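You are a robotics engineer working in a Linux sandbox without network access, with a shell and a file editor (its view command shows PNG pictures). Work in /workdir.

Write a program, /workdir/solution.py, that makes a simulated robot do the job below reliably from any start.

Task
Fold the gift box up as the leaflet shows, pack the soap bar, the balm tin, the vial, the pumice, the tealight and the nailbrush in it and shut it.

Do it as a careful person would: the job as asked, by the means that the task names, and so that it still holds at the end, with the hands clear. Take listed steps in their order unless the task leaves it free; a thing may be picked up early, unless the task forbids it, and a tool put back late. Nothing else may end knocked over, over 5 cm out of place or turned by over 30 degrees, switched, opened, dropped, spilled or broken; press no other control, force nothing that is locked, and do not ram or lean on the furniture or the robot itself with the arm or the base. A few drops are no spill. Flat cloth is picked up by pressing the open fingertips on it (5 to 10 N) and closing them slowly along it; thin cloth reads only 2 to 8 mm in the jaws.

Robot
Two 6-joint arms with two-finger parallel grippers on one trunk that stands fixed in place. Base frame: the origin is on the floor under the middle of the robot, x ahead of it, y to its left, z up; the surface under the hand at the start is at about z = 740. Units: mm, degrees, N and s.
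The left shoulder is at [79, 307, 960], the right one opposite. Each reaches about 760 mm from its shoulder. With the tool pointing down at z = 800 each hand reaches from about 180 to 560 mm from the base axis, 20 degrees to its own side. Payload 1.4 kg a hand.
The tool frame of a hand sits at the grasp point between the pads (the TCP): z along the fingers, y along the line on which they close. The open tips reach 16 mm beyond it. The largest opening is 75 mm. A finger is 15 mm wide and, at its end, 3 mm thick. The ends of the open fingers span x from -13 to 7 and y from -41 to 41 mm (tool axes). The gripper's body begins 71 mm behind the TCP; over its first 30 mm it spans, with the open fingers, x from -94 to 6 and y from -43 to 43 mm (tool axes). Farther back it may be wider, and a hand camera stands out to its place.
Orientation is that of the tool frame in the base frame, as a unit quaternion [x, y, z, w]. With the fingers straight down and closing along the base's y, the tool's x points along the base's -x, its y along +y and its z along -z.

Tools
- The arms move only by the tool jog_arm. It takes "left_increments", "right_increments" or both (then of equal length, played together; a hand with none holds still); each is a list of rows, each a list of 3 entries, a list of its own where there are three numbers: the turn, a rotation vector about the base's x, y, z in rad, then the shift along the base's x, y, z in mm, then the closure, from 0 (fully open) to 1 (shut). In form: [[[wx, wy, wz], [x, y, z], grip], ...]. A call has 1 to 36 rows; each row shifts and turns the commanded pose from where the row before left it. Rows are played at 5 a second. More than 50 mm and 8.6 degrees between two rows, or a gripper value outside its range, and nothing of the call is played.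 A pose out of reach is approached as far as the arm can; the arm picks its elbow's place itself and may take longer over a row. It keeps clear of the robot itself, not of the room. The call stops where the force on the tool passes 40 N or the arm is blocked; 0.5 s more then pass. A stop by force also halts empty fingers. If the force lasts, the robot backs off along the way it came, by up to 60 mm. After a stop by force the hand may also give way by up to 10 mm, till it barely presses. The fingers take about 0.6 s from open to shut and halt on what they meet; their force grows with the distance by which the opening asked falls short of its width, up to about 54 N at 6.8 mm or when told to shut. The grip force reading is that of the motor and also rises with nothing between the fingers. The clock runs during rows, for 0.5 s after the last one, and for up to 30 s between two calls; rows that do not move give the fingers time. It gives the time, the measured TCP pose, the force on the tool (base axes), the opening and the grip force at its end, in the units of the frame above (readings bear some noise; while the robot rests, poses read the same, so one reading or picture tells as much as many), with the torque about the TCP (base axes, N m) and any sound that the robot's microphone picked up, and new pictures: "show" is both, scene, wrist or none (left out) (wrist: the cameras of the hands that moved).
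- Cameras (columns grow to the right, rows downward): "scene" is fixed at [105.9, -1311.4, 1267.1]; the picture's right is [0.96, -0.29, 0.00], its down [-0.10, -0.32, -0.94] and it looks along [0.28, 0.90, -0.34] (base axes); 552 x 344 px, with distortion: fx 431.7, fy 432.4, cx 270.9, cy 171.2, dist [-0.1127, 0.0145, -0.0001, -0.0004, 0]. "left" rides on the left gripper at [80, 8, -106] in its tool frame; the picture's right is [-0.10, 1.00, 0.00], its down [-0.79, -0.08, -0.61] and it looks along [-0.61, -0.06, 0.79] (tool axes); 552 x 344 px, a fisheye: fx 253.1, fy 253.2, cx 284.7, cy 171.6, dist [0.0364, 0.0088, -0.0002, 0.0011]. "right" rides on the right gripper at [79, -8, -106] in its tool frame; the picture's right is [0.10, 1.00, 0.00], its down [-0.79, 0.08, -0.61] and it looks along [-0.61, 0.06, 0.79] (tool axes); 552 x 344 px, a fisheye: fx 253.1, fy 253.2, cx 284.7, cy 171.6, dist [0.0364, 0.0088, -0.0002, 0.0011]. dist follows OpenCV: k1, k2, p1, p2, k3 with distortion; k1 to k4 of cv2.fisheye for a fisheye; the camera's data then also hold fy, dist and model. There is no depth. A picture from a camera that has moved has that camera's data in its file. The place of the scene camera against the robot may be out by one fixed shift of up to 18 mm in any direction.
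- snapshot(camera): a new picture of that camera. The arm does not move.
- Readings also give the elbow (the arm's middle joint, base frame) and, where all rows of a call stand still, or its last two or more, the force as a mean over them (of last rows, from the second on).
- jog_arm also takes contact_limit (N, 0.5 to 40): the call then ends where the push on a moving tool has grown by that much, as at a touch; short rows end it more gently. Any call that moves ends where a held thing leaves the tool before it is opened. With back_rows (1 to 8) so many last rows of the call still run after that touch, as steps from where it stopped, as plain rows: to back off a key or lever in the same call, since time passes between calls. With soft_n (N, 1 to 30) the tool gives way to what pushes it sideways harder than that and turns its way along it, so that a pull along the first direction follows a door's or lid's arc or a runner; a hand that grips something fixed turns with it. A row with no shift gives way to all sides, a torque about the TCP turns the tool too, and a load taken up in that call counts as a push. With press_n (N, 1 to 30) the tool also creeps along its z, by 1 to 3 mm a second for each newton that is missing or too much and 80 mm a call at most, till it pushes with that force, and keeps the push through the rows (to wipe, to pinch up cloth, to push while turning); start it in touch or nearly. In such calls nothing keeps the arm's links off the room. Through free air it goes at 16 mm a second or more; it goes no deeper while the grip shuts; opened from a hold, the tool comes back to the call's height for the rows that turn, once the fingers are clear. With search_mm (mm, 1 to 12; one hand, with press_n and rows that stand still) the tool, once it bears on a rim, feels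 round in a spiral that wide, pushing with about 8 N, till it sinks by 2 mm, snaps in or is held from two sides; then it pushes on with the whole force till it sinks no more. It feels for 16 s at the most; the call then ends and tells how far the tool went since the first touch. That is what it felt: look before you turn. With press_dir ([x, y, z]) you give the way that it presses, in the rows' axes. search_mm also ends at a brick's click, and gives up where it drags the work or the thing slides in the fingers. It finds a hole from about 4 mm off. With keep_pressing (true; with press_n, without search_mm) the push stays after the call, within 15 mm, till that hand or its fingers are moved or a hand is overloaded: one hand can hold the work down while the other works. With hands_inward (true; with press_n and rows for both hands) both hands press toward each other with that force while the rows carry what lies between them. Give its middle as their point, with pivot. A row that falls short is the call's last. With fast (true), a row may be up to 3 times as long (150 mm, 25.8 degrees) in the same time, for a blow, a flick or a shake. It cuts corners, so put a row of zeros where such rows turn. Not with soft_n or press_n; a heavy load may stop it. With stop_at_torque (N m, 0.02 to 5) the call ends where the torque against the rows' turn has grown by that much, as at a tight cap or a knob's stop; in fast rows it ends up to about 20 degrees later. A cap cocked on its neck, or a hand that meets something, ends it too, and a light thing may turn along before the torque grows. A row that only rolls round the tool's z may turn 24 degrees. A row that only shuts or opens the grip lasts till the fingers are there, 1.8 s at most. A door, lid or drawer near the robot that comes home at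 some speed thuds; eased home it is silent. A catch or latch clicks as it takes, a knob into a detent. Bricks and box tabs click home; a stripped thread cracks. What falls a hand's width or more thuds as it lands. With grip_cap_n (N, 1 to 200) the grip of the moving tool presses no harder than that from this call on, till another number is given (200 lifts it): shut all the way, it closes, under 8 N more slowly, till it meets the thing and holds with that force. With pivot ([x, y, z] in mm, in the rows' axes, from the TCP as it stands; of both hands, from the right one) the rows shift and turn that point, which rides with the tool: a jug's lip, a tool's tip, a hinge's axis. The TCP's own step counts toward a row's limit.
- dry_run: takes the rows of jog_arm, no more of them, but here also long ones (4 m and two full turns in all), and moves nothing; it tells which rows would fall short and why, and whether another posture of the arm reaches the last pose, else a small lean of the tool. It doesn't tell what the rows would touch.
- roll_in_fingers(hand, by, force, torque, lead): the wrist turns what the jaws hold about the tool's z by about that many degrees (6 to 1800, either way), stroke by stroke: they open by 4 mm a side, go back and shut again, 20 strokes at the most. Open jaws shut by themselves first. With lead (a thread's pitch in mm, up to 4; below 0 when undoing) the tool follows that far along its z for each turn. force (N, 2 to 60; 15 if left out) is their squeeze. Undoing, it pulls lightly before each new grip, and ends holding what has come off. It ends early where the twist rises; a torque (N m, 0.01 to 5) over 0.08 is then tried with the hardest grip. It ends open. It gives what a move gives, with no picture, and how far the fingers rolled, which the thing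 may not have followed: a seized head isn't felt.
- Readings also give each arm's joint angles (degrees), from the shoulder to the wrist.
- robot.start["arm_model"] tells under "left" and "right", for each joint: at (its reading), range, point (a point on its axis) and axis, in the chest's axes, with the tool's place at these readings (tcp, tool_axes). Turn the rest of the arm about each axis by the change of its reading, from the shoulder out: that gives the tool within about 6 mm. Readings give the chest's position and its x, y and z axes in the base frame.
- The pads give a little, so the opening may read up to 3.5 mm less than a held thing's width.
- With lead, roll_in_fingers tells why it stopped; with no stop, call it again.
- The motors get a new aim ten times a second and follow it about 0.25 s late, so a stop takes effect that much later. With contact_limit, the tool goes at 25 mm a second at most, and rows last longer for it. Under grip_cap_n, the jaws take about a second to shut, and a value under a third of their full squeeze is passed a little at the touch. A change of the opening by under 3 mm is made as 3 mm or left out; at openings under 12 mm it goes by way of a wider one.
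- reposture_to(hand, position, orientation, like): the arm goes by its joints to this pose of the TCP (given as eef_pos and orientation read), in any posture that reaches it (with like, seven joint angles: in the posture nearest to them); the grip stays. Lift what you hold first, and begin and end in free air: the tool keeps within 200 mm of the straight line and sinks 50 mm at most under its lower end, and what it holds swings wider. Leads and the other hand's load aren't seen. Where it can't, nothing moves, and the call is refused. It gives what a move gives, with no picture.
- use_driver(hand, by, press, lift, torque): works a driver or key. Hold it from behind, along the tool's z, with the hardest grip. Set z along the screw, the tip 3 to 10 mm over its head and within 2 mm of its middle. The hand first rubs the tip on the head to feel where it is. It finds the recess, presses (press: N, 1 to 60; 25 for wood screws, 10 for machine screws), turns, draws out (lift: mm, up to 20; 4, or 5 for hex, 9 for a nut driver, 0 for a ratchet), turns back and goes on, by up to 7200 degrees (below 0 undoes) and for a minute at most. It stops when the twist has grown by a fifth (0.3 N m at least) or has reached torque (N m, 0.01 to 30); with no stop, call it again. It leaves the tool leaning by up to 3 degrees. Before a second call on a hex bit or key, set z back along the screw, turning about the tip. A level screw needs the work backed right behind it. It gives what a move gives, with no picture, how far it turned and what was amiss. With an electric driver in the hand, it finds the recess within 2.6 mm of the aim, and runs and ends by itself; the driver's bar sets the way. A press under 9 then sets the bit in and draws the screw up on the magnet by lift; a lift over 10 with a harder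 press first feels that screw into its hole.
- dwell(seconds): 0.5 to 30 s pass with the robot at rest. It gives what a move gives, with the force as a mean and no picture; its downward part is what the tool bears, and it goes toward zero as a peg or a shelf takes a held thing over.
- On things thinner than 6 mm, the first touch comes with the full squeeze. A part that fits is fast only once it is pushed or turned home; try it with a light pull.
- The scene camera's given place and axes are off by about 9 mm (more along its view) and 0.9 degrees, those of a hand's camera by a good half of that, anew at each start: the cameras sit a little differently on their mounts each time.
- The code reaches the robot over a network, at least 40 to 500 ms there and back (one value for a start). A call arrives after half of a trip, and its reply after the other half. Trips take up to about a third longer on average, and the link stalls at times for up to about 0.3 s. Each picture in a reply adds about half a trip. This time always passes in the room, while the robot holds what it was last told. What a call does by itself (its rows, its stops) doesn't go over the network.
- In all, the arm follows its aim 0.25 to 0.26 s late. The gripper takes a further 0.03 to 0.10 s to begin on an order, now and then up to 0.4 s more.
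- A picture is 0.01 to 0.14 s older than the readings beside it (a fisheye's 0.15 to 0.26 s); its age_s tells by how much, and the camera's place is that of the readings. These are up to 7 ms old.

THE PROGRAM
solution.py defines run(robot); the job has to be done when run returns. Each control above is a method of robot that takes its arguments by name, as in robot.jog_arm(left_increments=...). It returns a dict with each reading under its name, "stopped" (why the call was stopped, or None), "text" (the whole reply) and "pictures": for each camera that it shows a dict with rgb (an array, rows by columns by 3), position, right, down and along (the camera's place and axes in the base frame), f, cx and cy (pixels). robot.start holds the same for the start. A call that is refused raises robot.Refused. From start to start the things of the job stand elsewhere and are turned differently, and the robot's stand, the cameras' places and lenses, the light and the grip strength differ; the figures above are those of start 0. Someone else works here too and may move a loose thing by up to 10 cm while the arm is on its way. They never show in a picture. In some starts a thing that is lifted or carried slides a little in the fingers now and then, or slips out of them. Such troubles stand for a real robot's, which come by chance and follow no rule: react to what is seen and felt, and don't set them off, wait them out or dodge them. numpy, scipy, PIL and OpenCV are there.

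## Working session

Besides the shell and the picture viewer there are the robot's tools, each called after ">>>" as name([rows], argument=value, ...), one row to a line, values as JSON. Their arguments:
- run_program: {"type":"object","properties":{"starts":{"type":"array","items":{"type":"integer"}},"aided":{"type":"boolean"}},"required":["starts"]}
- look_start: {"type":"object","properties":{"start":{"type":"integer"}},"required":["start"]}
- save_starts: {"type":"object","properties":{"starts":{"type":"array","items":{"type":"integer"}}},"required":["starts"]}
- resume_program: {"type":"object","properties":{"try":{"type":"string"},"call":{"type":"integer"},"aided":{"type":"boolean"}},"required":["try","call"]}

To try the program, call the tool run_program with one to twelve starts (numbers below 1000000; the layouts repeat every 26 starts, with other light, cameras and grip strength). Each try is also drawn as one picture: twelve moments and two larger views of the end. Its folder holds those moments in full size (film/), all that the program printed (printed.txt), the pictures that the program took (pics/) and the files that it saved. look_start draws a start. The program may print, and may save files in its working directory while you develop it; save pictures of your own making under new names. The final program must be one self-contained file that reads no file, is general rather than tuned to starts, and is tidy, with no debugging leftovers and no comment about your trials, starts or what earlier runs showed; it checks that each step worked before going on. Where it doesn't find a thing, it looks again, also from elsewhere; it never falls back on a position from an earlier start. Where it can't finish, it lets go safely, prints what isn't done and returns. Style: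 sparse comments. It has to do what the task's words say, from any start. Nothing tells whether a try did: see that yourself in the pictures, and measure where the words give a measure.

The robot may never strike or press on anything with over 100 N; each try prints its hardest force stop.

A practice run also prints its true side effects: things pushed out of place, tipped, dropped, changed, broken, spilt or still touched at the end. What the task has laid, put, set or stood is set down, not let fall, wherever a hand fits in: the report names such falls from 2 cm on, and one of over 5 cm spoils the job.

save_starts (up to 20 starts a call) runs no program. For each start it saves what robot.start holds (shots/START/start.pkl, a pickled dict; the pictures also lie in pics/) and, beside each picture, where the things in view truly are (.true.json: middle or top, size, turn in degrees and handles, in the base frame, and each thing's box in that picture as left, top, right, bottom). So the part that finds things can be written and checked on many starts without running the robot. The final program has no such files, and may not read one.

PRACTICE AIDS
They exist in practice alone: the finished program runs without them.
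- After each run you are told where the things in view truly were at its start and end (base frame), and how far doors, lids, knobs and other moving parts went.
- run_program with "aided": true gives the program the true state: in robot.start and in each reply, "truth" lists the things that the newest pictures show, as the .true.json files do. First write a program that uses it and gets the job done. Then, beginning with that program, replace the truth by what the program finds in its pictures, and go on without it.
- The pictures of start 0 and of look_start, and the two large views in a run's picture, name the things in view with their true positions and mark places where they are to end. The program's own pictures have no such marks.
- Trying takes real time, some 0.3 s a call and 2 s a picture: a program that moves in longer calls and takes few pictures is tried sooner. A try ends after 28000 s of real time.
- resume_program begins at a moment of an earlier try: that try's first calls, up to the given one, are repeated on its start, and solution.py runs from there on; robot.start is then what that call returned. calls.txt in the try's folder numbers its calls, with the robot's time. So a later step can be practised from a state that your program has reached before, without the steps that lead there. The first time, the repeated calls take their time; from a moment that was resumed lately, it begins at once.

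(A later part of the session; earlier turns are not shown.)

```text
truly, at the start (base frame, mm): gift box middle [390.0, 77.0, 741.0], turned -86.0 degrees; soap bar middle [558.0, 395.0, 757.0], turned 125.0 degrees; gift box inside top [392.0, 77.0, 743.0], turned -86.0 degrees; balm tin middle [485.0, 352.0, 757.0], turned 111.0 degrees; vial middle [412.0, 310.0, 757.0], turned 118.0 degrees; pumice middle [367.0, -320.0, 757.0], turned 123.0 degrees; tealight middle [431.0, -264.0, 756.0], turned 131.0 degrees; nailbrush middle [495.0, -208.0, 757.0], turned 137.0 degrees; gift box right front ear middle [297.0, -61.0, 741.0], turned to -0.0 degrees (shut 90.0, open 0.0); gift box right side middle [400.0, -54.0, 741.0], turned to 0.0 degrees (shut 90.0, open 0.0); gift box front wall middle [289.0, 70.0, 741.0], turned to -0.0 degrees (shut 90.0, open 0.0); gift box wall top middle [261.0, 68.0, 741.0], turned to -0.0 degrees (shut 90.0, open 0.0); gift box inner wall middle [234.0, 66.0, 741.0], turned to -0.0 degrees (shut 90.0, open 0.0); gift box right back ear middle [500.0, -46.0, 741.0], turned to 0.0 degrees (shut 90.0, open 0.0); brush board middle [431.0, -264.0, 744.0], turned 131.0 degrees; gift box back wall middle [491.0, 85.0, 741.0], turned to -0.0 degrees (shut 90.0, open 0.0)
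truly, at the end (base frame, mm): gift box middle [372.0, -22.0, 741.0], turned -91.0 degrees; soap bar middle [336.0, -20.0, 752.0], turned 179.0 degrees; gift box inside top [374.0, -22.0, 743.0], turned -91.0 degrees; balm tin middle [402.0, 40.0, 752.0], turned -161.0 degrees; vial middle [341.0, 35.0, 752.0], turned 179.0 degrees; pumice middle [402.0, -27.0, 752.0], turned 179.0 degrees; tealight middle [328.0, -81.0, 751.0], turned -141.0 degrees; nailbrush middle [398.0, -72.0, 752.0], turned -167.0 degrees; brush board middle [432.0, -264.0, 744.0], turned 131.0 degrees; gift box right lid wing middle [468.0, -127.0, 847.0], turned to 86.3 degrees (shut 90.0, open 0.0); soap board middle [485.0, 352.0, 744.0], turned 121.0 degrees; gift box right side middle [370.0, -128.0, 766.0], turned to 89.7 degrees (shut 90.0, open 0.0); muslin middle [505.0, -503.0, 754.0], its own corners [[494.0, -433.0, 741.0], [440.0, -478.0, 741.0], [534.0, -541.0, 767.0], [579.0, -471.0, 741.0]], 22% lying open; gift box left lid wing middle [472.0, 81.0, 847.0], turned to 83.8 degrees (shut 90.0, open 0.0); gift box lid flap middle [476.0, -24.0, 930.0], turned to 45.6 degrees (shut 90.0, open 0.0); gift box right front ear middle [298.0, -98.0, 766.0], turned to 89.6 degrees (shut 90.0, open 0.0)
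truly, parts that move: gift box right front ear turns from 90 (shut) to 0 (open) degrees: -0 at the start, -31.7 to 146.5 on the way, 89.6 at the end; gift box right side turns from 90 (shut) to 0 (open) degrees: 0 at the start, 0 to 147.7 on the way, 89.7 at the end; gift box front wall turns from 90 (shut) to 0 (open) degrees: -0 at the start, -0 to 90.6 on the way, 89.5 at the end; gift box wall top turns from 90 (shut) to 0 (open) degrees: -0 at the start, -0 to 98.3 on the way, 81.3 at the end; gift box inner wall turns from 90 (shut) to 0 (open) degrees: -0 at the start, -0 to 110.2 on the way, 97.8 at the end; gift box right back ear turns from 90 (shut) to 0 (open) degrees: 0 at the start, -31.7 to 153.7 on the way, 88.2 at the end; gift box back wall turns from 90 (shut) to 0 (open) degrees: -0 at the start, -0.4 to 86.3 on the way, 38.8 at the end; gift box left front ear turns from 90 (shut) to 0 (open) degrees: -0 at the start, -42.1 to 146.8 on the way, 89.9 at the end
  c563 TROUBLE there is no place on the table where the hands have room
  c573 TROUBLE the left hand does not feel the card between its fingers
  c605 TROUBLE there is no place on the table where the hands have room
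FAILED at 10 Trouble('there is no place on the table where the hands have room')
0:c55t106 1:c105t237 2:c218t526 3:c233t567 4:c269t652 5:c283t691 6:c316t781 7:c356t904 8:c378t975 9:c528t1292

start 330: the program ran to its end; ended at 1325 s after 565 calls; force stops 0; side effects: none; picture: runs/078_start330/film.png
truly, at the start (base frame, mm): gift box middle [337.0, -144.0, 741.0], turned -87.0 degrees; soap bar middle [479.0, 187.0, 757.0], turned 80.0 degrees; gift box inside top [339.0, -144.0, 743.0], turned -87.0 degrees; balm tin middle [396.0, 207.0, 757.0], turned 66.0 degrees; vial middle [314.0, 228.0, 757.0], turned 73.0 degrees; pumice middle [416.0, -440.0, 757.0], turned 112.0 degrees; tealight middle [490.0, -398.0, 756.0], turned 120.0 degrees; nailbrush middle [563.0, -355.0, 757.0], turned 126.0 degrees; gift box left front ear middle [229.0, -18.0, 741.0], turned to -0.0 degrees (shut 90.0, open 0.0); gift box left side middle [331.0, -13.0, 741.0], turned to 0.0 degrees (shut 90.0, open 0.0); gift box right side middle [343.0, -275.0, 741.0], turned to 0.0 degrees (shut 90.0, open 0.0); gift box left back ear middle [432.0, -9.0, 741.0], turned to 0.0 degrees (shut 90.0, open 0.0); gift box right back ear middle [444.0, -270.0, 741.0], turned to 0.0 degrees (shut 90.0, open 0.0); gift box front wall middle [236.0, -149.0, 741.0], turned to -0.0 degrees (shut 90.0, open 0.0); gift box right front ear middle [241.0, -279.0, 741.0], turned to -0.0 degrees (shut 90.0, open 0.0); gift box wall top middle [208.0, -150.0, 741.0], turned to -0.0 degrees (shut 90.0, open 0.0)
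truly, at the end (base frame, mm): gift box middle [349.0, -1.0, 741.0], turned -86.0 degrees; gift box inside top [351.0, -1.0, 743.0], turned -86.0 degrees; yellow t-shirt middle [492.0, 481.0, 773.0], its own corners (two of the hem, then the upper outer ends) [[507.0, 525.0, 741.0], [511.0, 470.0, 741.0], [511.0, 382.0, 741.0], [440.0, 526.0, 741.0]], the middle of its top edge [490.0, 451.0, 797.0], 19% lying open; soap board middle [396.0, 207.0, 744.0], turned 76.0 degrees; brush board middle [490.0, -398.0, 744.0], turned 120.0 degrees; gift box left lid wing middle [346.0, 102.0, 772.0], turned to 87.8 degrees (shut 90.0, open 0.0); gift box left side middle [342.0, 106.0, 766.0], turned to 89.7 degrees (shut 90.0, open 0.0); gift box right lid wing middle [360.0, -103.0, 772.0], turned to 87.8 degrees (shut 90.0, open 0.0); gift box right side middle [356.0, -107.0, 766.0], turned to 89.7 degrees (shut 90.0, open 0.0); gift box right front ear middle [281.0, -83.0, 766.0], turned to 89.6 degrees (shut 90.0, open 0.0); gift box lid middle [356.0, 0.0, 790.0], turned to 92.6 degrees (shut 90.0, open 0.0); gift box wall top middle [276.0, -6.0, 791.0], turned to 81.8 degrees (shut 90.0, open 0.0); muslin middle [505.0, -653.0, 754.0], its own corners [[494.0, -583.0, 741.0], [440.0, -628.0, 741.0], [534.0, -691.0, 767.0], [579.0, -621.0, 741.0]], 22% lying open; gift box lid flap middle [284.0, -5.0, 770.0], turned to 87.1 degrees (shut 90.0, open 0.0); gift box inner wall middle [280.0, -6.0, 767.0], turned to 97.2 degrees (shut 90.0, open 0.0)
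truly, parts that move: gift box left front ear turns from 90 (shut) to 0 (open) degrees: -0 at the start, -28 to 147 on the way, 89.6 at the end; gift box left side turns from 90 (shut) to 0 (open) degrees: 0 at the start, 0 to 146.9 on the way, 89.7 at the end; gift box right side turns from 90 (shut) to 0 (open) degrees: 0 at the start, 0 to 158.6 on the way, 89.7 at the end; gift box left back ear turns from 90 (shut) to 0 (open) degrees: 0 at the start, -28 to 147.6 on the way, 89.4 at the end; gift box right back ear turns from 90 (shut) to 0 (open) degrees: 0 at the start, -70.9 to 147.2 on the way, 87.2 at the end; gift box front wall turns from 90 (shut) to 0 (open) degrees: -0 at the start, -0 to 90.6 on the way, 89.5 at the end; gift box right front ear turns from 90 (shut) to 0 (open) degrees: -0 at the start, -71 to 146.6 on the way, 89.6 at the end; gift box wall top turns from 90 (shut) to 0 (open) degrees: -0 at the start, -0 to 98.3 on the way, 81.8 at the end
0:c55t100 1:c107t229 2:c225t513 3:c240t551 4:c275t626 5:c289t664 6:c319t742 7:c383t911 8:c405t972 9:c537t1245 10:c564t1322

start 334: the program ran to its end; ended at 1319 s after 547 calls; force stops 0; side effects: none; picture: runs/078_start334/film.png
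truly, at the start (base frame, mm): gift box middle [389.0, -45.0, 741.0], turned -74.0 degrees; soap bar middle [477.0, 306.0, 757.0], turned -115.0 degrees; gift box inside top [390.0, -45.0, 743.0], turned -74.0 degrees; balm tin middle [551.0, 265.0, 757.0], turned -129.0 degrees; vial middle [624.0, 223.0, 757.0], turned -122.0 degrees; pumice middle [521.0, -423.0, 757.0], turned -136.0 degrees; tealight middle [454.0, -371.0, 756.0], turned -128.0 degrees; nailbrush middle [387.0, -319.0, 757.0], turned -122.0 degrees; gift box right front ear middle [327.0, -200.0, 741.0], turned to -0.0 degrees (shut 90.0, open 0.0); gift box wall top middle [265.0, -81.0, 741.0], turned to -0.0 degrees (shut 90.0, open 0.0); gift box front wall middle [291.0, -73.0, 741.0], turned to -0.0 degrees (shut 90.0, open 0.0); gift box inner wall middle [238.0, -89.0, 741.0], turned to -0.0 degrees (shut 90.0, open 0.0); gift box right side middle [425.0, -171.0, 741.0], turned to 0.0 degrees (shut 90.0, open 0.0); gift box left front ear middle [254.0, 52.0, 741.0], turned to -0.0 degrees (shut 90.0, open 0.0); gift box right back ear middle [522.0, -143.0, 741.0], turned to 0.0 degrees (shut 90.0, open 0.0); gift box back wall middle [486.0, -17.0, 741.0], turned to -0.0 degrees (shut 90.0, open 0.0)
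truly, at the end (base frame, mm): gift box inside top [354.0, 5.0, 743.0], turned -91.0 degrees; brush board middle [454.0, -371.0, 744.0], turned -128.0 degrees; gift box left lid wing middle [358.0, 108.0, 771.0], turned to 87.8 degrees (shut 90.0, open 0.0); gift box left side middle [354.0, 112.0, 766.0], turned to 89.7 degrees (shut 90.0, open 0.0); gift box right lid wing middle [356.0, -98.0, 771.0], turned to 87.8 degrees (shut 90.0, open 0.0); soap board middle [551.0, 265.0, 744.0], turned -119.0 degrees; gift box right side middle [351.0, -102.0, 766.0], turned to 89.7 degrees (shut 90.0, open 0.0); yellow t-shirt middle [542.0, 531.0, 773.0], its own corners (two of the hem, then the upper outer ends) [[557.0, 575.0, 741.0], [561.0, 520.0, 741.0], [561.0, 432.0, 741.0], [490.0, 576.0, 741.0]], the middle of its top edge [540.0, 501.0, 797.0], 19% lying open; gift box right front ear middle [278.0, -72.0, 766.0], turned to 89.6 degrees (shut 90.0, open 0.0); gift box lid middle [360.0, 5.0, 790.0], turned to 93.2 degrees (shut 90.0, open 0.0); gift box wall top middle [279.0, 6.0, 791.0], turned to 82.2 degrees (shut 90.0, open 0.0); muslin middle [555.0, -603.0, 754.0], its own corners [[544.0, -533.0, 741.0], [490.0, -578.0, 741.0], [584.0, -641.0, 767.0], [629.0, -571.0, 741.0]], 22% lying open; gift box lid flap middle [287.0, 6.0, 769.0], turned to 86.5 degrees (shut 90.0, open 0.0); gift box inner wall middle [283.0, 6.0, 767.0], turned to 96.9 degrees (shut 90.0, open 0.0); gift box front wall middle [276.0, 6.0, 766.0], turned to 89.5 degrees (shut 90.0, open 0.0)
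truly, parts that move: gift box right front ear turns from 90 (shut) to 0 (open) degrees: -0 at the start, -27.9 to 147 on the way, 89.6 at the end; gift box wall top turns from 90 (shut) to 0 (open) degrees: -0 at the start, -0 to 98.4 on the way, 82.2 at the end; gift box front wall turns from 90 (shut) to 0 (open) degrees: -0 at the start, -0 to 90.6 on the way, 89.5 at the end; gift box inner wall turns from 90 (shut) to 0 (open) degrees: -0 at the start, -0 to 110.4 on the way, 96.9 at the end; gift box right side turns from 90 (shut) to 0 (open) degrees: 0 at the start, 0 to 146.8 on the way, 89.7 at the end; gift box left front ear turns from 90 (shut) to 0 (open) degrees: -0 at the start, -39.6 to 146 on the way, 89.6 at the end; gift box right back ear turns from 90 (shut) to 0 (open) degrees: 0 at the start, -27.9 to 151.9 on the way, 89 at the end; gift box back wall turns from 90 (shut) to 0 (open) degrees: -0 at the start, -0.4 to 87.4 on the way, 87.4 at the end
0:c55t103 1:c105t234 2:c219t522 3:c235t562 4:c273t635 5:c287t674 6:c319t759 7:c359t878 8:c380t944 9:c517t1236 10:c546t1314

start 336: the program ran to its end; ended at 1494 s after 559 calls; force stops 0; side effects: none; picture: runs/078_start336/film.png
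truly, at the start (base frame, mm): gift box middle [333.0, -167.0, 741.0], turned -103.0 degrees; soap bar middle [578.0, 200.0, 757.0], turned 114.0 degrees; gift box inside top [335.0, -167.0, 743.0], turned -103.0 degrees; balm tin middle [498.0, 171.0, 757.0], turned 100.0 degrees; vial middle [418.0, 143.0, 757.0], turned 107.0 degrees; pumice middle [519.0, -537.0, 757.0], turned -144.0 degrees; tealight middle [459.0, -476.0, 756.0], turned -136.0 degrees; nailbrush middle [400.0, -415.0, 757.0], turned -130.0 degrees; yellow t-shirt middle [492.0, 431.0, 773.0], its own corners (two of the hem, then the upper outer ends) [[507.0, 475.0, 741.0], [511.0, 420.0, 741.0], [511.0, 332.0, 741.0], [440.0, 476.0, 741.0]], the middle of its top edge [490.0, 401.0, 797.0], 19% lying open; soap board middle [498.0, 171.0, 744.0], turned 110.0 degrees; gift box right front ear middle [203.0, -271.0, 741.0], turned to -0.0 degrees (shut 90.0, open 0.0); gift box right side middle [303.0, -294.0, 741.0], turned to 0.0 degrees (shut 90.0, open 0.0); brush board middle [459.0, -476.0, 744.0], turned -136.0 degrees; gift box right back ear middle [401.0, -317.0, 741.0], turned to 0.0 degrees (shut 90.0, open 0.0); muslin middle [505.0, -703.0, 754.0], its own corners [[494.0, -633.0, 741.0], [440.0, -678.0, 741.0], [534.0, -741.0, 767.0], [579.0, -671.0, 741.0]], 22% lying open
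truly, at the end (base frame, mm): gift box middle [362.0, -45.0, 741.0], turned -96.0 degrees; soap bar middle [329.0, -41.0, 752.0], turned 175.0 degrees; gift box inside top [363.0, -45.0, 743.0], turned -96.0 degrees; balm tin middle [338.0, 13.0, 752.0], turned -156.0 degrees; vial middle [391.0, 7.0, 752.0], turned 175.0 degrees; pumice middle [389.0, -54.0, 752.0], turned 175.0 degrees; tealight middle [386.0, -111.0, 751.0], turned -15.0 degrees; nailbrush middle [328.0, -103.0, 752.0], turned 174.0 degrees; gift box right lid wing middle [419.0, -154.0, 847.0], turned to 86.6 degrees (shut 90.0, open 0.0); yellow t-shirt middle [492.0, 431.0, 773.0], its own corners (two of the hem, then the upper outer ends) [[507.0, 475.0, 741.0], [511.0, 420.0, 741.0], [511.0, 332.0, 741.0], [440.0, 476.0, 741.0]], the middle of its top edge [490.0, 401.0, 797.0], 19% lying open; gift box lid flap middle [414.0, -50.0, 932.0], turned to 28.5 degrees (shut 90.0, open 0.0); brush board middle [459.0, -476.0, 744.0], turned -136.0 degrees; gift box right side middle [351.0, -151.0, 766.0], turned to 89.1 degrees (shut 90.0, open 0.0); gift box right back ear middle [428.0, -131.0, 766.0], turned to 88.2 degrees (shut 90.0, open 0.0); gift box right front ear middle [281.0, -115.0, 766.0], turned to 89.6 degrees (shut 90.0, open 0.0); gift box left lid wing middle [440.0, 51.0, 847.0], turned to 86.5 degrees (shut 90.0, open 0.0)
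truly, parts that move: gift box right front ear turns from 90 (shut) to 0 (open) degrees: -0 at the start, -64.6 to 146.6 on the way, 89.6 at the end; gift box right side turns from 90 (shut) to 0 (open) degrees: 0 at the start, 0 to 156.7 on the way, 89.1 at the end; gift box right back ear turns from 90 (shut) to 0 (open) degrees: 0 at the start, -64.5 to 154.1 on the way, 88.2 at the end; gift box left front ear turns from 90 (shut) to 0 (open) degrees: -0 at the start, -28.7 to 147.2 on the way, 89.6 at the end; gift box left side turns from 90 (shut) to 0 (open) degrees: 0 at the start, 0 to 147 on the way, 89.1 at the end; gift box left back ear turns from 90 (shut) to 0 (open) degrees: 0 at the start, -28.7 to 153.9 on the way, 90 at the end; gift box wall top turns from 90 (shut) to 0 (open) degrees: -0 at the start, -0 to 98.3 on the way, 86.8 at the end; gift box front wall turns from 90 (shut) to 0 (open) degrees: -0 at the start, -0 to 90.6 on the way, 89.4 at the end
  c549 TROUBLE there is no place on the table where the hands have room
  c552 TROUBLE there is no place on the table where the hands have room
  c555 TROUBLE there is no place on the table where the hands have room
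FAILED at 10 Trouble('there is no place on the table where the hands have room')
0:c55t116 1:c103t256 2:c214t554 3:c229t597 4:c261t681 5:c275t722 6:c309t818 7:c349t947 8:c371t1022 9:c511t1345
```

```bash
cd /workdir && for s in 325 336 329; do echo "=== $s"; grep -n "=====" runs/078_start$s/log.txt | tail -3; tail -45 runs/078_start$s/log.txt | grep -v "^  File\|^    \|^Traceback" | cut -c1-260; done
```

```text
=== 325
119:===== 5 bend the back wall
127:===== 6 raise the lid
141:===== 7 fold the wings
under t707 c296 l tip[208,128,3] lag[-1,2,-2] P[0.4,-0.1,0.3] w0.0 box[361.0,5.0,0.0] 
lid t725 c298 l tip[33,128,117] lag[-4,2,-3] P[-1.6,0.2,-0.2] w0.0 wingL=5
off t729 c299 wingL=2
 saw 305 left 344,2,-0 d-16.9,-2.8,-0.4 n192 0.79 back=45±0.8(46) lid=20±1.1(20)
CHECKPOINT 06 call 305
cpu 4 angles front=91 top=90 inner=90 back=45 lid=20 flap=0 sideL=89 fearL=90 bearL=85 wingL=0 sideR=89 fearR=90 bearR=90 wingR=0
===== 7 fold the wings
 plan right [40, 10] None 8
 plan left [0, -30, 55] None 11
hold front t759 c309 l tip[-72,29,21] lag[1,-1,-0] P[-0.4,1.8,1.4] w8.6 box[359.0,5.0,0.0] 
behind t762 c311 r tip[184,-129,133] lag[1,1,-1] P[-0.2,-0.4,0.3] w65.5 lid=19
drawn t766 c312 r tip[89,-131,156] lag[4,-1,-2] P[-0.5,-0.2,0.8] w23.9 
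caught t768 c313 r tip[90,-129,157] lag[5,1,-1] P[-1.3,-0.6,1.5] w2.1 
held t781 c315 r tip[75,-80,158] lag[4,-3,-1] P[-1.0,0.3,-0.4] w2.1 box[357.0,4.0,-1.0] wingR=148 flap=-9
off t790 c319 wingR=87 flap=-1
 saw 325 right 343,0,-1 d-15.5,-4.0,-0.7 n214 0.76 back=43±1.0(43) lid=19±1.3(19) wingR=87±4.0(87)
TROUBLE there is no place on the table where the hands have room t804 c325 box[358.0,4.0,0.0] back=43
 saw 329 left 341,1,-0 d-16.7,-2.9,-0.4 n191 0.82 back=42±0.9(43) lid=19±1.3(19) wingL=3±2.7(1)
TROUBLE there is no place on the table where the hands have room t826 c329 
 saw 332 left 342,2,-0 d-16.4,-2.4,-0.4 n200 0.82 back=42±0.9(43) lid=19±1.3(19) wingL=3±2.4(1)
TROUBLE there is no place on the table where the hands have room t844 c332 
 saw 335 left 341,1,-1 d-16.9,-3.0,-0.6 n170 0.84 back=42±0.9(43) lid=19±1.3(19) wingL=5±3.2(1)
TROUBLE there is no place on the table where the hands have room t863 c335 
 saw 338 left 341,1,-1 d-16.9,-2.7,-0.6 n168 0.83 back=42±0.9(43) lid=19±1.3(19) wingL=10±2.8(1)
<run_path>.Trouble: there is no place on the table where the hands have room

=== 336
162:===== 8 fold the flap
174:===== 9 pack the things
226:===== 10 shut the lid
 plan right [30, 15] None 22
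 plan left [0, -30, 55] None 11
hold front t1369 c519 l tip[-77,33,17] lag[-3,3,-4] P[-0.2,2.1,0.9] w8.6 box[352.0,-42.0,-6.0] 
on t1374 c522 r tip[223,-30,128] lag[0,-0,-1] P[-0.1,0.2,-0.7] w59.7 
drawn t1381 c523 r tip[40,-29,184] lag[-3,1,-7] P[0.2,-0.2,-1.8] w59.9 lid=24
over t1398 c528 r tip[-35,-28,100] lag[-0,2,1] P[-0.3,-0.0,-1.3] w59.7 box[352.0,-43.0,-7.0] top=87 lid=65
pinched t1401 c530 r tip[-42,-29,97] lag[-7,1,-3] P[1.4,-0.0,-1.8] w16.3 box[355.0,-44.0,-6.0] flap=93 lid=71
low t1405 c532 r tip[-44,-31,88] lag[-2,-1,12] P[5.5,0.7,-9.0] w17.5 box[357.0,-44.0,-6.0] flap=83 lid=78
over t1412 c535 r tip[-39,-30,98] lag[-4,-0,-1] P[0.6,0.1,-1.9] w59.7 box[359.0,-44.0,-6.0] flap=77 lid=71
pinched t1416 c537 r tip[-39,-30,98] lag[-5,0,-2] P[0.6,-0.1,-1.4] w19.8 
low t1420 c539 r tip[-48,-31,73] lag[-6,-1,-2] P[1.4,0.1,-1.8] w19.8 box[360.0,-44.0,-6.0] flap=67 lid=80
170 2.5 -2 t1422 c540 r tip[-46,-31,72] lag[-3,-1,-2] P[-0.1,0.0,-1.7] w33.8 flap=65
171 2.5 -1 t1423 c541 r tip[-44,-30,71] lag[-1,-0,-1] P[-0.1,0.2,-2.5] w59.7 
176 3 2 t1425 c542 r tip[-45,-30,63] lag[-0,-0,2] P[0.4,0.0,-4.2] w59.7 flap=50 lid=84
180 5 5 t1427 c543 r tip[-45,-30,58] lag[-0,0,5] P[1.0,-0.0,-8.0] w59.7 flap=33 lid=86
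180 14 0 t1429 c544 r tip[-46,-31,53] lag[-1,-1,0] P[0.4,-0.0,-14.4] w59.9 flap=5 lid=88
off t1446 c546 r tip[-41,-28,116] lag[0,2,1] P[-0.2,0.4,-0.7] w59.7 box[360.0,-45.0,-6.0] flap=25 lid=69
 saw 549 right 357,-49,-5 d-5.4,-3.9,1.1 n254 0.84 back=51±0.9 lid=54±1.0(53)
TROUBLE there is no place on the table where the hands have room t1450 c549 box[362.0,-45.0,-6.0] lid=53 bearR=88
 saw 552 right 357,-48,-5 d-5.5,-3.1,1.0 n264 0.87 back=51±0.8(52) lid=54±0.9(53)
TROUBLE there is no place on the table where the hands have room t1464 c552 back=52
 saw 555 right 356,-47,-5 d-6.5,-1.9,0.9 n217 0.73 back=53±1.5 lid=55±1.6(55)
TROUBLE there is no place on the table where the hands have room t1480 c555 flap=28 lid=55
 saw 558 right 355,-47,-5 d-7.0,-2.0,1.1 n222 0.75 back=54±1.3 lid=54±1.5(55)
<run_path>.Trouble: there is no place on the table where the hands have room

=== 329
168:===== 8 fold the flap
180:===== 9 pack the things
235:===== 10 shut the lid
over t1339 c542 r tip[-35,-29,99] lag[-0,1,-1] P[-1.0,-0.1,-0.7] w60.2 box[352.0,-13.0,-1.0] top=80 lid=67
pinched t1342 c544 r tip[-41,-31,96] lag[-6,-1,-4] P[0.5,0.1,-0.2] w17.6 box[354.0,-12.0,-1.0] flap=92 lid=70
low t1346 c546 r tip[-42,-32,89] lag[0,-2,13] P[4.3,0.9,-8.4] w18.6 box[356.0,-13.0,0.0] flap=85 lid=78
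over t1351 c549 r tip[-37,-31,97] lag[-3,-1,-3] P[-1.0,-0.1,0.2] w59.7 box[358.0,-13.0,0.0] flap=77 lid=69
pinched t1355 c551 r tip[-39,-30,96] lag[-4,-0,-4] P[-0.1,-0.0,-0.4] w17.0 
low t1359 c553 r tip[-47,-32,73] lag[-5,-2,-3] P[0.8,0.2,-1.2] w17.0 flap=64 lid=81
170 2.5 -4 t1360 c554 r tip[-44,-31,70] lag[-2,-1,-4] P[-1.1,-0.0,-0.2] w33.9 box[359.0,-13.0,0.0] flap=62
171 2.5 -2 t1362 c555 r tip[-42,-30,69] lag[2,0,-2] P[-0.9,0.2,-1.5] w60.2 
176 3 2 t1364 c556 r tip[-42,-30,63] lag[2,0,2] P[-0.6,0.3,-2.7] w60.2 flap=48 lid=84
180 5 6 t1365 c557 r tip[-43,-30,58] lag[2,-0,6] P[0.3,0.2,-7.0] w60.2 flap=33 lid=86
180 14 2 t1367 c558 r tip[-43,-31,54] lag[1,-1,2] P[-0.0,0.2,-15.0] w60.2 flap=11 lid=88
off t1384 c560 r tip[-40,-29,114] lag[2,1,-1] P[-1.1,0.5,0.7] w60.2 flap=31 lid=70
 saw 563 right 357,-8,0 d-3.4,5.3,0.3 n268 0.86 back=46±1.1 lid=58±1.1(53)
TROUBLE there is no place on the table where the hands have room t1388 c563 box[360.0,-13.0,0.0] lid=53 bearR=88
 saw 566 right 357,-8,0 d-3.1,5.3,0.3 n272 0.89 back=45±0.9 lid=60±1.0(53)
 plan left [0, -10] None 2
hold sideL t1433 c573 l tip[-2,86,48] lag[-2,-21,30] P[5.0,-1.5,-27.9] w0.0 box[372.0,-36.0,-2.0] sideR=92
TROUBLE the left hand does not feel the card between its fingers t1433 c573 
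 saw 583 right 357,-8,0 d-15.1,14.3,1.3 n167 0.50 back=45±1.3 lid=60±1.8(50)
 saw 586 right 357,-8,0 d-15.1,14.3,1.3 n145 0.54 back=45±2.7(39) lid=60±3.0(50)
 saw 589 right 357,-8,0 d-15.1,14.3,1.3 n115 0.48 back=45±1.2 lid=60±1.6(50)
 saw 605 right 368,-17,-1 d-3.7,5.1,-0.2 n201 0.61 back=38±1.1 lid=50±1.3(50)
TROUBLE there is no place on the table where the hands have room t1494 c605 box[372.0,-22.0,-1.0] flap=46 lid=50 sideR=90 wingL=84
 saw 608 right 370,-16,-1 d-2.0,5.6,-0.0 n257 0.84 back=35±1.0(39) lid=53±1.1(50)
<run_path>.Trouble: there is no place on the table where the hands have room
```

```bash
cd /workdir && sed -n '/===== 10/,$p' runs/078_start315/log.txt | grep -v "^  File\|^    \|^Traceback" | cut -c1-260
```

```text
===== 10 shut the lid
 plan left [30, 15] None 22
 plan right [0, -45, 45] None 14
hold front t1351 c544 r tip[-75,-51,16] lag[-2,-6,-6] P[-0.7,0.1,-0.6] w8.8 box[337.0,-3.0,-2.0] 
on t1356 c547 l tip[223,31,128] lag[2,1,-3] P[-1.1,0.0,0.4] w59.6 
drawn t1363 c548 l tip[41,34,173] lag[-6,4,-18] P[-2.2,0.5,0.9] w59.6 lid=26
over t1380 c553 l tip[-34,31,100] lag[1,1,0] P[-1.0,-0.2,-1.1] w59.6 box[328.0,-1.0,0.0] lid=63
pinched t1384 c555 l tip[-11,29,125] lag[23,-1,26] P[-1.1,-1.4,-10.8] w38.4 box[326.0,-3.0,2.0] flap=120 lid=53
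over t1387 c557 l tip[-27,27,107] lag[7,-3,8] P[-0.9,-0.1,-3.6] w60.4 box[321.0,-4.0,3.0] flap=88 lid=55
   >> 558 stopped in row 4 (left hand): the held thing left the tool; the commanded pose is now the measured one
   >> 559 stopped (left hand): the held thing left the tool; the commanded pose is now the measured one
pinched t1393 c561 l tip[-21,28,117] lag[14,-2,17] P[-0.8,-0.5,-8.2] w18.8 flap=156
low t1397 c563 l tip[-29,28,95] lag[14,-2,19] P[-0.4,-0.2,-7.6] w19.6 box[325.0,-4.0,3.0] flap=155 lid=69
   >> 564 stopped in row 7 (left hand): the held thing left the tool; the commanded pose is now the measured one
over t1405 c568 l tip[-36,29,97] lag[-2,-1,-3] P[-0.8,0.1,-0.4] w59.6 box[321.0,-4.0,3.0] flap=93 lid=63
pinched t1408 c570 l tip[-31,31,107] lag[3,1,8] P[-0.1,-0.4,-6.2] w24.8 flap=142
low t1412 c572 l tip[-34,31,91] lag[9,1,16] P[0.9,-0.5,-8.1] w21.2 box[329.0,-5.0,2.0] flap=146 lid=72
TROUBLE the flap catches on the front wall t1417 c574 box[328.0,-4.0,2.0] flap=93 lid=64
 saw 580 left 330,0,2 d2.9,4.5,0.4 n283 0.90 back=42±0.8(46) lid=41±0.9(37)
 plan left [-20, -10] None 12
hold sideL t1448 c584 l tip[-20,106,18] lag[-0,-0,0] P[-0.1,0.3,0.3] w2.0 box[328.0,-3.0,2.0] 
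hold sideR t1448 c584 r tip[-21,-107,16] lag[-1,-0,-2] P[-0.2,-0.5,2.0] w2.0 
 saw 593 right 341,-2,-0 d2.9,3.0,0.8 n250 0.89 back=44±0.8 lid=38±0.9(37)
 plan right [30, 15] None 21
 plan left [0, -30, 55] None 4
hold front t1477 c597 l tip[-69,29,20] lag[3,-1,-1] P[-0.7,1.5,1.3] w8.4 box[340.0,-5.0,-1.0] top=79 lid=37
on t1482 c600 r tip[134,-31,177] lag[1,-1,-2] P[-0.8,-0.1,-0.0] w60.0 inner=102 lid=38
drawn t1487 c601 r tip[8,-33,161] lag[-4,-3,-12] P[-0.0,-0.1,-0.6] w60.0 lid=55
over t1502 c606 r tip[-38,-32,97] lag[-3,-2,-3] P[-0.3,0.2,-0.8] w60.0 box[341.0,-6.0,-5.0] lid=68
pinched t1505 c608 r tip[-40,-32,95] lag[-5,-2,-5] P[-0.3,0.0,0.1] w16.8 box[342.0,-6.0,-5.0] flap=106
low t1509 c610 r tip[-47,-31,70] lag[-5,-1,-5] P[0.2,-0.1,-0.3] w16.8 box[342.0,-6.0,-4.0] lid=81
170 2.5 -2 t1511 c611 r tip[-46,-31,71] lag[-3,-1,-2] P[-0.4,-0.1,-1.7] w33.6 box[342.0,-6.0,-5.0] flap=96
171 2.5 -2 t1513 c612 r tip[-45,-30,69] lag[-2,-0,-2] P[-0.5,0.1,-1.9] w60.4 
176 3 -2 t1514 c613 r tip[-46,-30,59] lag[-1,-0,-2] P[-0.6,0.0,-1.3] w60.4 flap=94 lid=86
180 5 -4 t1516 c614 r tip[-46,-30,48] lag[-1,0,-4] P[-0.6,-0.2,-2.1] w60.8 lid=91
180 14 -9 t1518 c615 r tip[-48,-31,44] lag[-3,-1,-9] P[-1.2,-0.0,-8.8] w60.8 lid=92
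off t1535 c617 r tip[-42,-28,114] lag[-0,2,-1] P[-0.6,0.3,0.5] w60.4 lid=70
 saw 620 right 341,-2,-0 d-1.1,4.0,4.8 n144 0.67 back=90±1.8(52) lid=90±1.3(56)
 saw 623 right 341,-2,-0 d-1.1,4.0,4.8 n49 0.34 back=90±2.8 lid=90±2.8(56)
 saw 626 right 347,-2,-4 d5.0,3.9,1.1 n288 0.82 back=49±0.5(52) lid=59±0.5(56)
TROUBLE there is no place on the table where the hands have room t1553 c626 lid=56 back=52
 saw 629 right 344,-3,-4 d1.7,3.0,0.8 n250 0.88 back=49±1.1 lid=57±1.2(56)
TROUBLE there is no place on the table where the hands have room t1566 c629 
 saw 632 right 343,-3,-4 d1.0,3.5,0.8 n252 0.86 back=49±1.0 lid=58±1.0(56)
<run_path>.Trouble: there is no place on the table where the hands have room
```

```bash
cd /workdir && for s in 312 319 320 321 328 330 334; do echo "=== $s"; grep -B1 "CHECKPOINT 08" runs/078_start$s/log.txt | head -1 | cut -c1-200; sed -n '/===== 10/,$p' runs/078_start$s/log.txt | grep -v "^  File\|^    \|^Traceback\|^CHECK\|^cpu\|=====\|^170\|^171\|^176" | cut -c1-200; done
```

```text
=== 312
 saw 371 right 343,-1,-5 d-1.8,-0.7,0.2 n220 0.85 back=29±1.3(29) lid=15±1.9(15) flap=78±1.1(77)
 plan left [30, 15] None 20
 plan right [0, -45, 45] None 12
hold front t1286 c555 r tip[-75,-48,19] lag[-1,-3,-2] P[-0.7,-0.9,0.2] w8.7 box[344.0,0.0,-5.0] 
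on t1290 c558 l tip[232,28,117] lag[3,-2,-2] P[-2.0,0.3,0.3] w59.8 
drawn t1297 c559 l tip[45,29,182] lag[-2,-1,-9] P[-0.4,0.4,-2.8] w59.8 lid=36
over t1314 c564 l tip[-34,28,98] lag[0,-2,-1] P[-0.9,0.5,-2.0] w60.1 box[335.0,2.0,-3.0] flap=75 lid=64
pinched t1318 c566 l tip[-33,24,99] lag[2,-6,-1] P[-1.0,0.7,-1.0] w24.2 box[336.0,-1.0,-1.0] flap=141
low t1322 c568 l tip[-37,26,81] lag[5,-4,5] P[0.7,0.4,-5.5] w19.8 flap=149 lid=78
180 5 -6 t1328 c572 l tip[-45,27,46] lag[0,-3,-6] P[-0.7,0.5,-2.3] w60.5 flap=88 lid=92
180 14 -7 t1330 c573 l tip[-45,27,45] lag[-0,-3,-7] P[-0.9,0.4,-10.3] w60.5 
off t1347 c575 l tip[-43,28,110] lag[-2,-2,-5] P[-1.0,-0.2,2.0] w60.5 box[336.0,-1.0,-1.0] 
 saw 578 left 336,1,-1 d0.4,1.5,-0.3 n207 0.81 back=89±0.6(90) lid=88±0.7(92)
=== 319
 saw 368 left 341,-0,-1 d-14.4,0.8,-0.6 n266 0.85 back=34±1.1 lid=9±1.7(13) flap=80±1.2(78)
 plan left [30, 15] None 22
 plan right [0, -30, 55] None 11
hold front t1243 c511 r tip[-73,-29,20] lag[0,1,-1] P[-0.7,-2.7,1.9] w8.7 box[354.0,-1.0,0.0] 
on t1248 c514 l tip[224,31,129] lag[0,1,1] P[-0.4,0.0,-0.5] w59.7 
drawn t1255 c515 l tip[40,32,183] lag[-5,2,-7] P[0.9,0.0,-2.2] w59.7 lid=27
over t1270 c520 l tip[-37,29,103] lag[-2,-1,3] P[0.8,0.1,-3.0] w59.7 box[351.0,0.0,1.0] lid=64
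pinched t1274 c522 l tip[-21,27,119] lag[14,-3,20] P[-0.2,-0.5,-9.6] w43.8 box[351.0,-1.0,1.0] flap=105 lid=54
over t1276 c524 l tip[-37,31,102] lag[-2,1,2] P[0.3,0.1,-3.1] w59.7 box[345.0,3.0,4.0] flap=78 lid=63
pinched t1280 c526 l tip[-36,32,105] lag[-2,2,5] P[0.9,-0.4,-4.1] w21.0 box[344.0,2.0,4.0] flap=136
low t1284 c528 l tip[-42,32,85] lag[0,2,9] P[2.6,-0.5,-6.7] w19.2 box[346.0,3.0,3.0] flap=138 lid=77
180 5 -2 t1290 c532 l tip[-46,30,51] lag[-1,-0,-2] P[0.1,0.3,-4.4] w60.3 flap=91 lid=90
180 14 -8 t1292 c533 l tip[-49,30,45] lag[-4,-0,-8] P[-0.4,0.5,-10.5] w60.6 flap=88 lid=92
off t1309 c535 l tip[-43,30,116] lag[-2,-0,1] P[-0.2,-0.4,-0.4] w60.3 
 saw 538 left 331,4,2 d-13.8,1.2,-0.9 n252 0.83 back=91±0.4(90) lid=87±0.4(92)
=== 320
 saw 379 right 345,-29,1 d3.0,0.7,-0.1 n198 0.80 back=34±1.3 lid=13±1.9(14) flap=81±1.2(77)
 plan right [30, 15] None 21
 plan left [0, -45, 45] None 13
hold front t1228 c522 l tip[-74,46,20] lag[-0,1,-1] P[-0.4,-0.5,-2.8] w8.7 box[342.0,-29.0,1.0] 
on t1233 c525 r tip[228,-30,125] lag[1,0,1] P[0.4,0.3,-1.1] w59.7 
drawn t1240 c526 r tip[41,-29,183] lag[-3,1,-7] P[0.2,-0.1,-2.0] w59.7 lid=29
over t1256 c531 r tip[-34,-28,101] lag[0,2,2] P[0.2,0.3,-2.0] w59.7 box[336.0,-31.0,-1.0] lid=64
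pinched t1259 c533 r tip[-40,-28,98] lag[-5,2,-2] P[1.3,0.0,-1.9] w18.3 box[338.0,-31.0,-1.0] flap=128 lid=68
low t1263 c535 r tip[-46,-29,73] lag[-3,1,-2] P[1.3,0.1,-1.7] w18.3 lid=83
180 5 -4 t1269 c539 r tip[-45,-29,49] lag[0,1,-4] P[-0.0,-0.1,-3.9] w59.7 flap=89 lid=91
180 14 -7 t1271 c540 r tip[-47,-29,46] lag[-2,1,-7] P[-0.3,-0.2,-11.3] w60.0 
off t1288 c542 r tip[-41,-28,116] lag[1,2,1] P[-0.2,0.4,-0.6] w59.7 
 saw 545 right 342,-31,-0 d2.8,-0.4,-0.3 n211 0.83 back=90±0.6(90) lid=88±0.7(92)
=== 321
 saw 412 right 325,-33,-5 d0.6,1.3,-1.9 n226 0.79 back=34±1.3(34) lid=9±1.8(10) flap=80±1.1(77)
 plan right [15, 30] None 13
 plan left [0, -45, 45] None 14
hold front t1466 c619 l tip[-72,46,21] lag[2,1,-1] P[0.1,-0.4,-0.3] w8.8 box[325.0,-34.0,-3.0] 
on t1470 c622 r tip[225,-17,128] lag[2,-2,0] P[-1.5,-0.3,0.1] w59.8 
drawn t1477 c623 r tip[41,-17,180] lag[-6,-2,-11] P[-0.3,-0.7,-1.4] w59.8 lid=22
over t1493 c628 r tip[-37,-15,100] lag[-2,-0,0] P[-0.1,-0.1,-1.5] w59.8 box[319.0,-37.0,-5.0] lid=65
pinched t1496 c630 r tip[-43,-16,95] lag[-8,-1,-5] P[1.0,-0.1,-1.1] w18.4 box[323.0,-36.0,-3.0] flap=106 lid=70
   >> 631 stopped in row 5 (right hand): the held thing left the tool; the commanded pose is now the measured one
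   >> 633 stopped (right hand): the held thing left the tool; the commanded pose is now the measured one
low t1502 c635 r tip[-49,-16,73] lag[-6,-1,-3] P[1.2,-0.1,-1.0] w17.7 box[324.0,-36.0,-3.0] flap=99 lid=84
180 5 -3 t1508 c639 r tip[-48,-13,49] lag[-3,2,-3] P[0.4,-0.3,-3.2] w60.2 flap=89 lid=91
180 14 -9 t1510 c640 r tip[-50,-13,44] lag[-5,2,-9] P[-0.4,-0.5,-8.8] w60.5 wingR=88
off t1526 c642 r tip[-44,-12,116] lag[-2,3,1] P[-0.0,-0.1,0.2] w60.2 box[324.0,-37.0,-3.0] 
 saw 645 right 324,-37,-4 d-0.2,0.4,-1.5 n220 0.86 back=87±0.5(88) lid=93±0.6(92)
=== 328
 saw 399 left 339,0,5 d-3.1,2.5,-0.0 n261 0.88 back=32±1.1(31) lid=11±1.7(14) flap=82±1.0(77)
 plan left [30, 15] None 22
 plan right [0, -30, 55] None 11
hold front t1291 c553 r tip[-73,-28,21] lag[1,2,-0] P[-0.5,-2.3,1.7] w8.8 box[341.0,-2.0,5.0] inner=97
on t1295 c556 l tip[226,30,126] lag[1,0,0] P[-0.3,-0.1,-0.4] w59.8 
drawn t1302 c557 l tip[46,30,183] lag[-2,0,-7] P[-1.3,0.4,-0.9] w59.8 lid=30
over t1317 c562 l tip[-35,29,100] lag[-0,-1,0] P[-0.3,-0.1,-1.5] w59.8 box[338.0,-1.0,6.0] lid=65
   >> 564 stopped in row 4 (left hand): the held thing left the tool; the commanded pose is now the measured one
pinched t1322 c566 l tip[-41,30,97] lag[-7,0,-3] P[0.9,-0.0,-1.3] w17.5 box[341.0,-1.0,5.0] flap=105 lid=70
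low t1326 c568 l tip[-48,31,69] lag[-6,1,-6] P[0.6,0.1,-0.5] w17.5 flap=99 lid=84
180 5 -5 t1332 c572 l tip[-47,30,47] lag[-2,-0,-5] P[-0.1,0.4,-2.5] w60.0 lid=92
180 14 -9 t1334 c573 l tip[-49,29,43] lag[-4,-1,-9] P[-0.3,0.5,-10.1] w60.2 
off t1350 c575 l tip[-44,30,113] lag[-3,-0,-1] P[-0.5,-0.2,0.7] w60.0 flap=87
 saw 578 left 338,1,5 d-2.6,2.3,-0.2 n261 0.84 back=86±0.4(87) lid=91±0.5(92)
=== 330
 saw 405 left 341,0,4 d-6.6,2.2,0.2 n249 0.89 back=31±1.1(30) lid=12±1.7(14) flap=83±1.0(78)
 plan left [30, 15] None 22
 plan right [0, -30, 55] None 11
hold front t1259 c541 r tip[-72,-29,22] lag[2,1,0] P[-0.1,-0.5,0.3] w8.8 box[350.0,-2.0,4.0] 
on t1264 c544 l tip[229,30,124] lag[3,0,-0] P[-0.5,-0.2,-0.4] w59.8 
drawn t1271 c545 l tip[45,31,182] lag[-2,1,-8] P[-0.7,0.1,-1.6] w59.8 lid=32
over t1286 c550 l tip[-34,28,99] lag[1,-2,-0] P[-0.8,0.1,-1.0] w59.8 box[346.0,-1.0,5.0] top=82 lid=65
pinched t1289 c552 l tip[-41,29,96] lag[-7,-1,-4] P[1.0,0.1,-1.2] w19.0 box[349.0,-1.0,4.0] flap=109 lid=70
low t1293 c554 l tip[-47,30,70] lag[-5,-0,-6] P[0.5,0.0,-0.3] w19.0 flap=106 lid=84
180 5 -5 t1300 c558 l tip[-45,29,48] lag[-0,-1,-5] P[-0.2,0.2,-3.2] w60.5 flap=88 lid=92
180 14 -8 t1301 c559 l tip[-47,29,44] lag[-2,-1,-8] P[-0.4,0.3,-10.6] w60.5 wingL=88
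off t1318 c561 l tip[-43,29,113] lag[-2,-1,-2] P[-0.6,-0.3,0.9] w60.5 
 saw 564 left 342,1,4 d-6.7,1.5,0.2 n249 0.84 back=87±0.5(87) lid=91±0.5(93)
=== 334
 saw 380 left 341,1,-1 d-9.4,-1.7,-0.8 n264 0.91 back=33±1.1 lid=11±1.6(13) flap=82±0.9(77)
 plan left [30, 15] None 22
 plan right [0, -30, 55] None 11
hold front t1249 c521 r tip[-71,-31,22] lag[3,-1,0] P[0.9,3.2,-2.8] w8.6 box[352.0,4.0,0.0] 
on t1254 c524 l tip[226,31,128] lag[3,1,0] P[-1.5,0.2,0.2] w59.9 box[352.0,4.0,-1.0] 
drawn t1261 c525 l tip[42,31,181] lag[-3,1,-10] P[-1.0,0.4,-1.3] w60.1 lid=29
over t1276 c530 l tip[-35,29,99] lag[0,-1,-0] P[-0.8,0.2,-1.3] w60.1 box[349.0,5.0,1.0] lid=66
pinched t1279 c532 l tip[-40,30,96] lag[-5,0,-4] P[0.2,0.1,-0.4] w18.4 box[352.0,5.0,-1.0] flap=99 lid=70
   >> 534 stopped in row 6 (left hand): the held thing left the tool; the commanded pose is now the measured one
low t1285 c536 l tip[-47,30,68] lag[-5,0,-7] P[-0.3,0.3,-0.2] w17.8 box[353.0,5.0,-1.0] flap=92 lid=85
180 5 -6 t1292 c540 l tip[-48,31,47] lag[-3,1,-6] P[-0.2,0.4,-1.7] w59.9 flap=88 lid=93
180 14 -9 t1294 c541 l tip[-51,30,43] lag[-6,0,-9] P[-0.1,0.4,-10.4] w60.1 
off t1310 c543 l tip[-42,29,114] lag[-1,-1,-1] P[-0.7,-0.3,1.0] w59.9 
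 saw 546 left 343,3,-1 d-9.0,-1.8,0.1 n245 0.86 back=87±0.4(87) lid=90±0.5(93)
```

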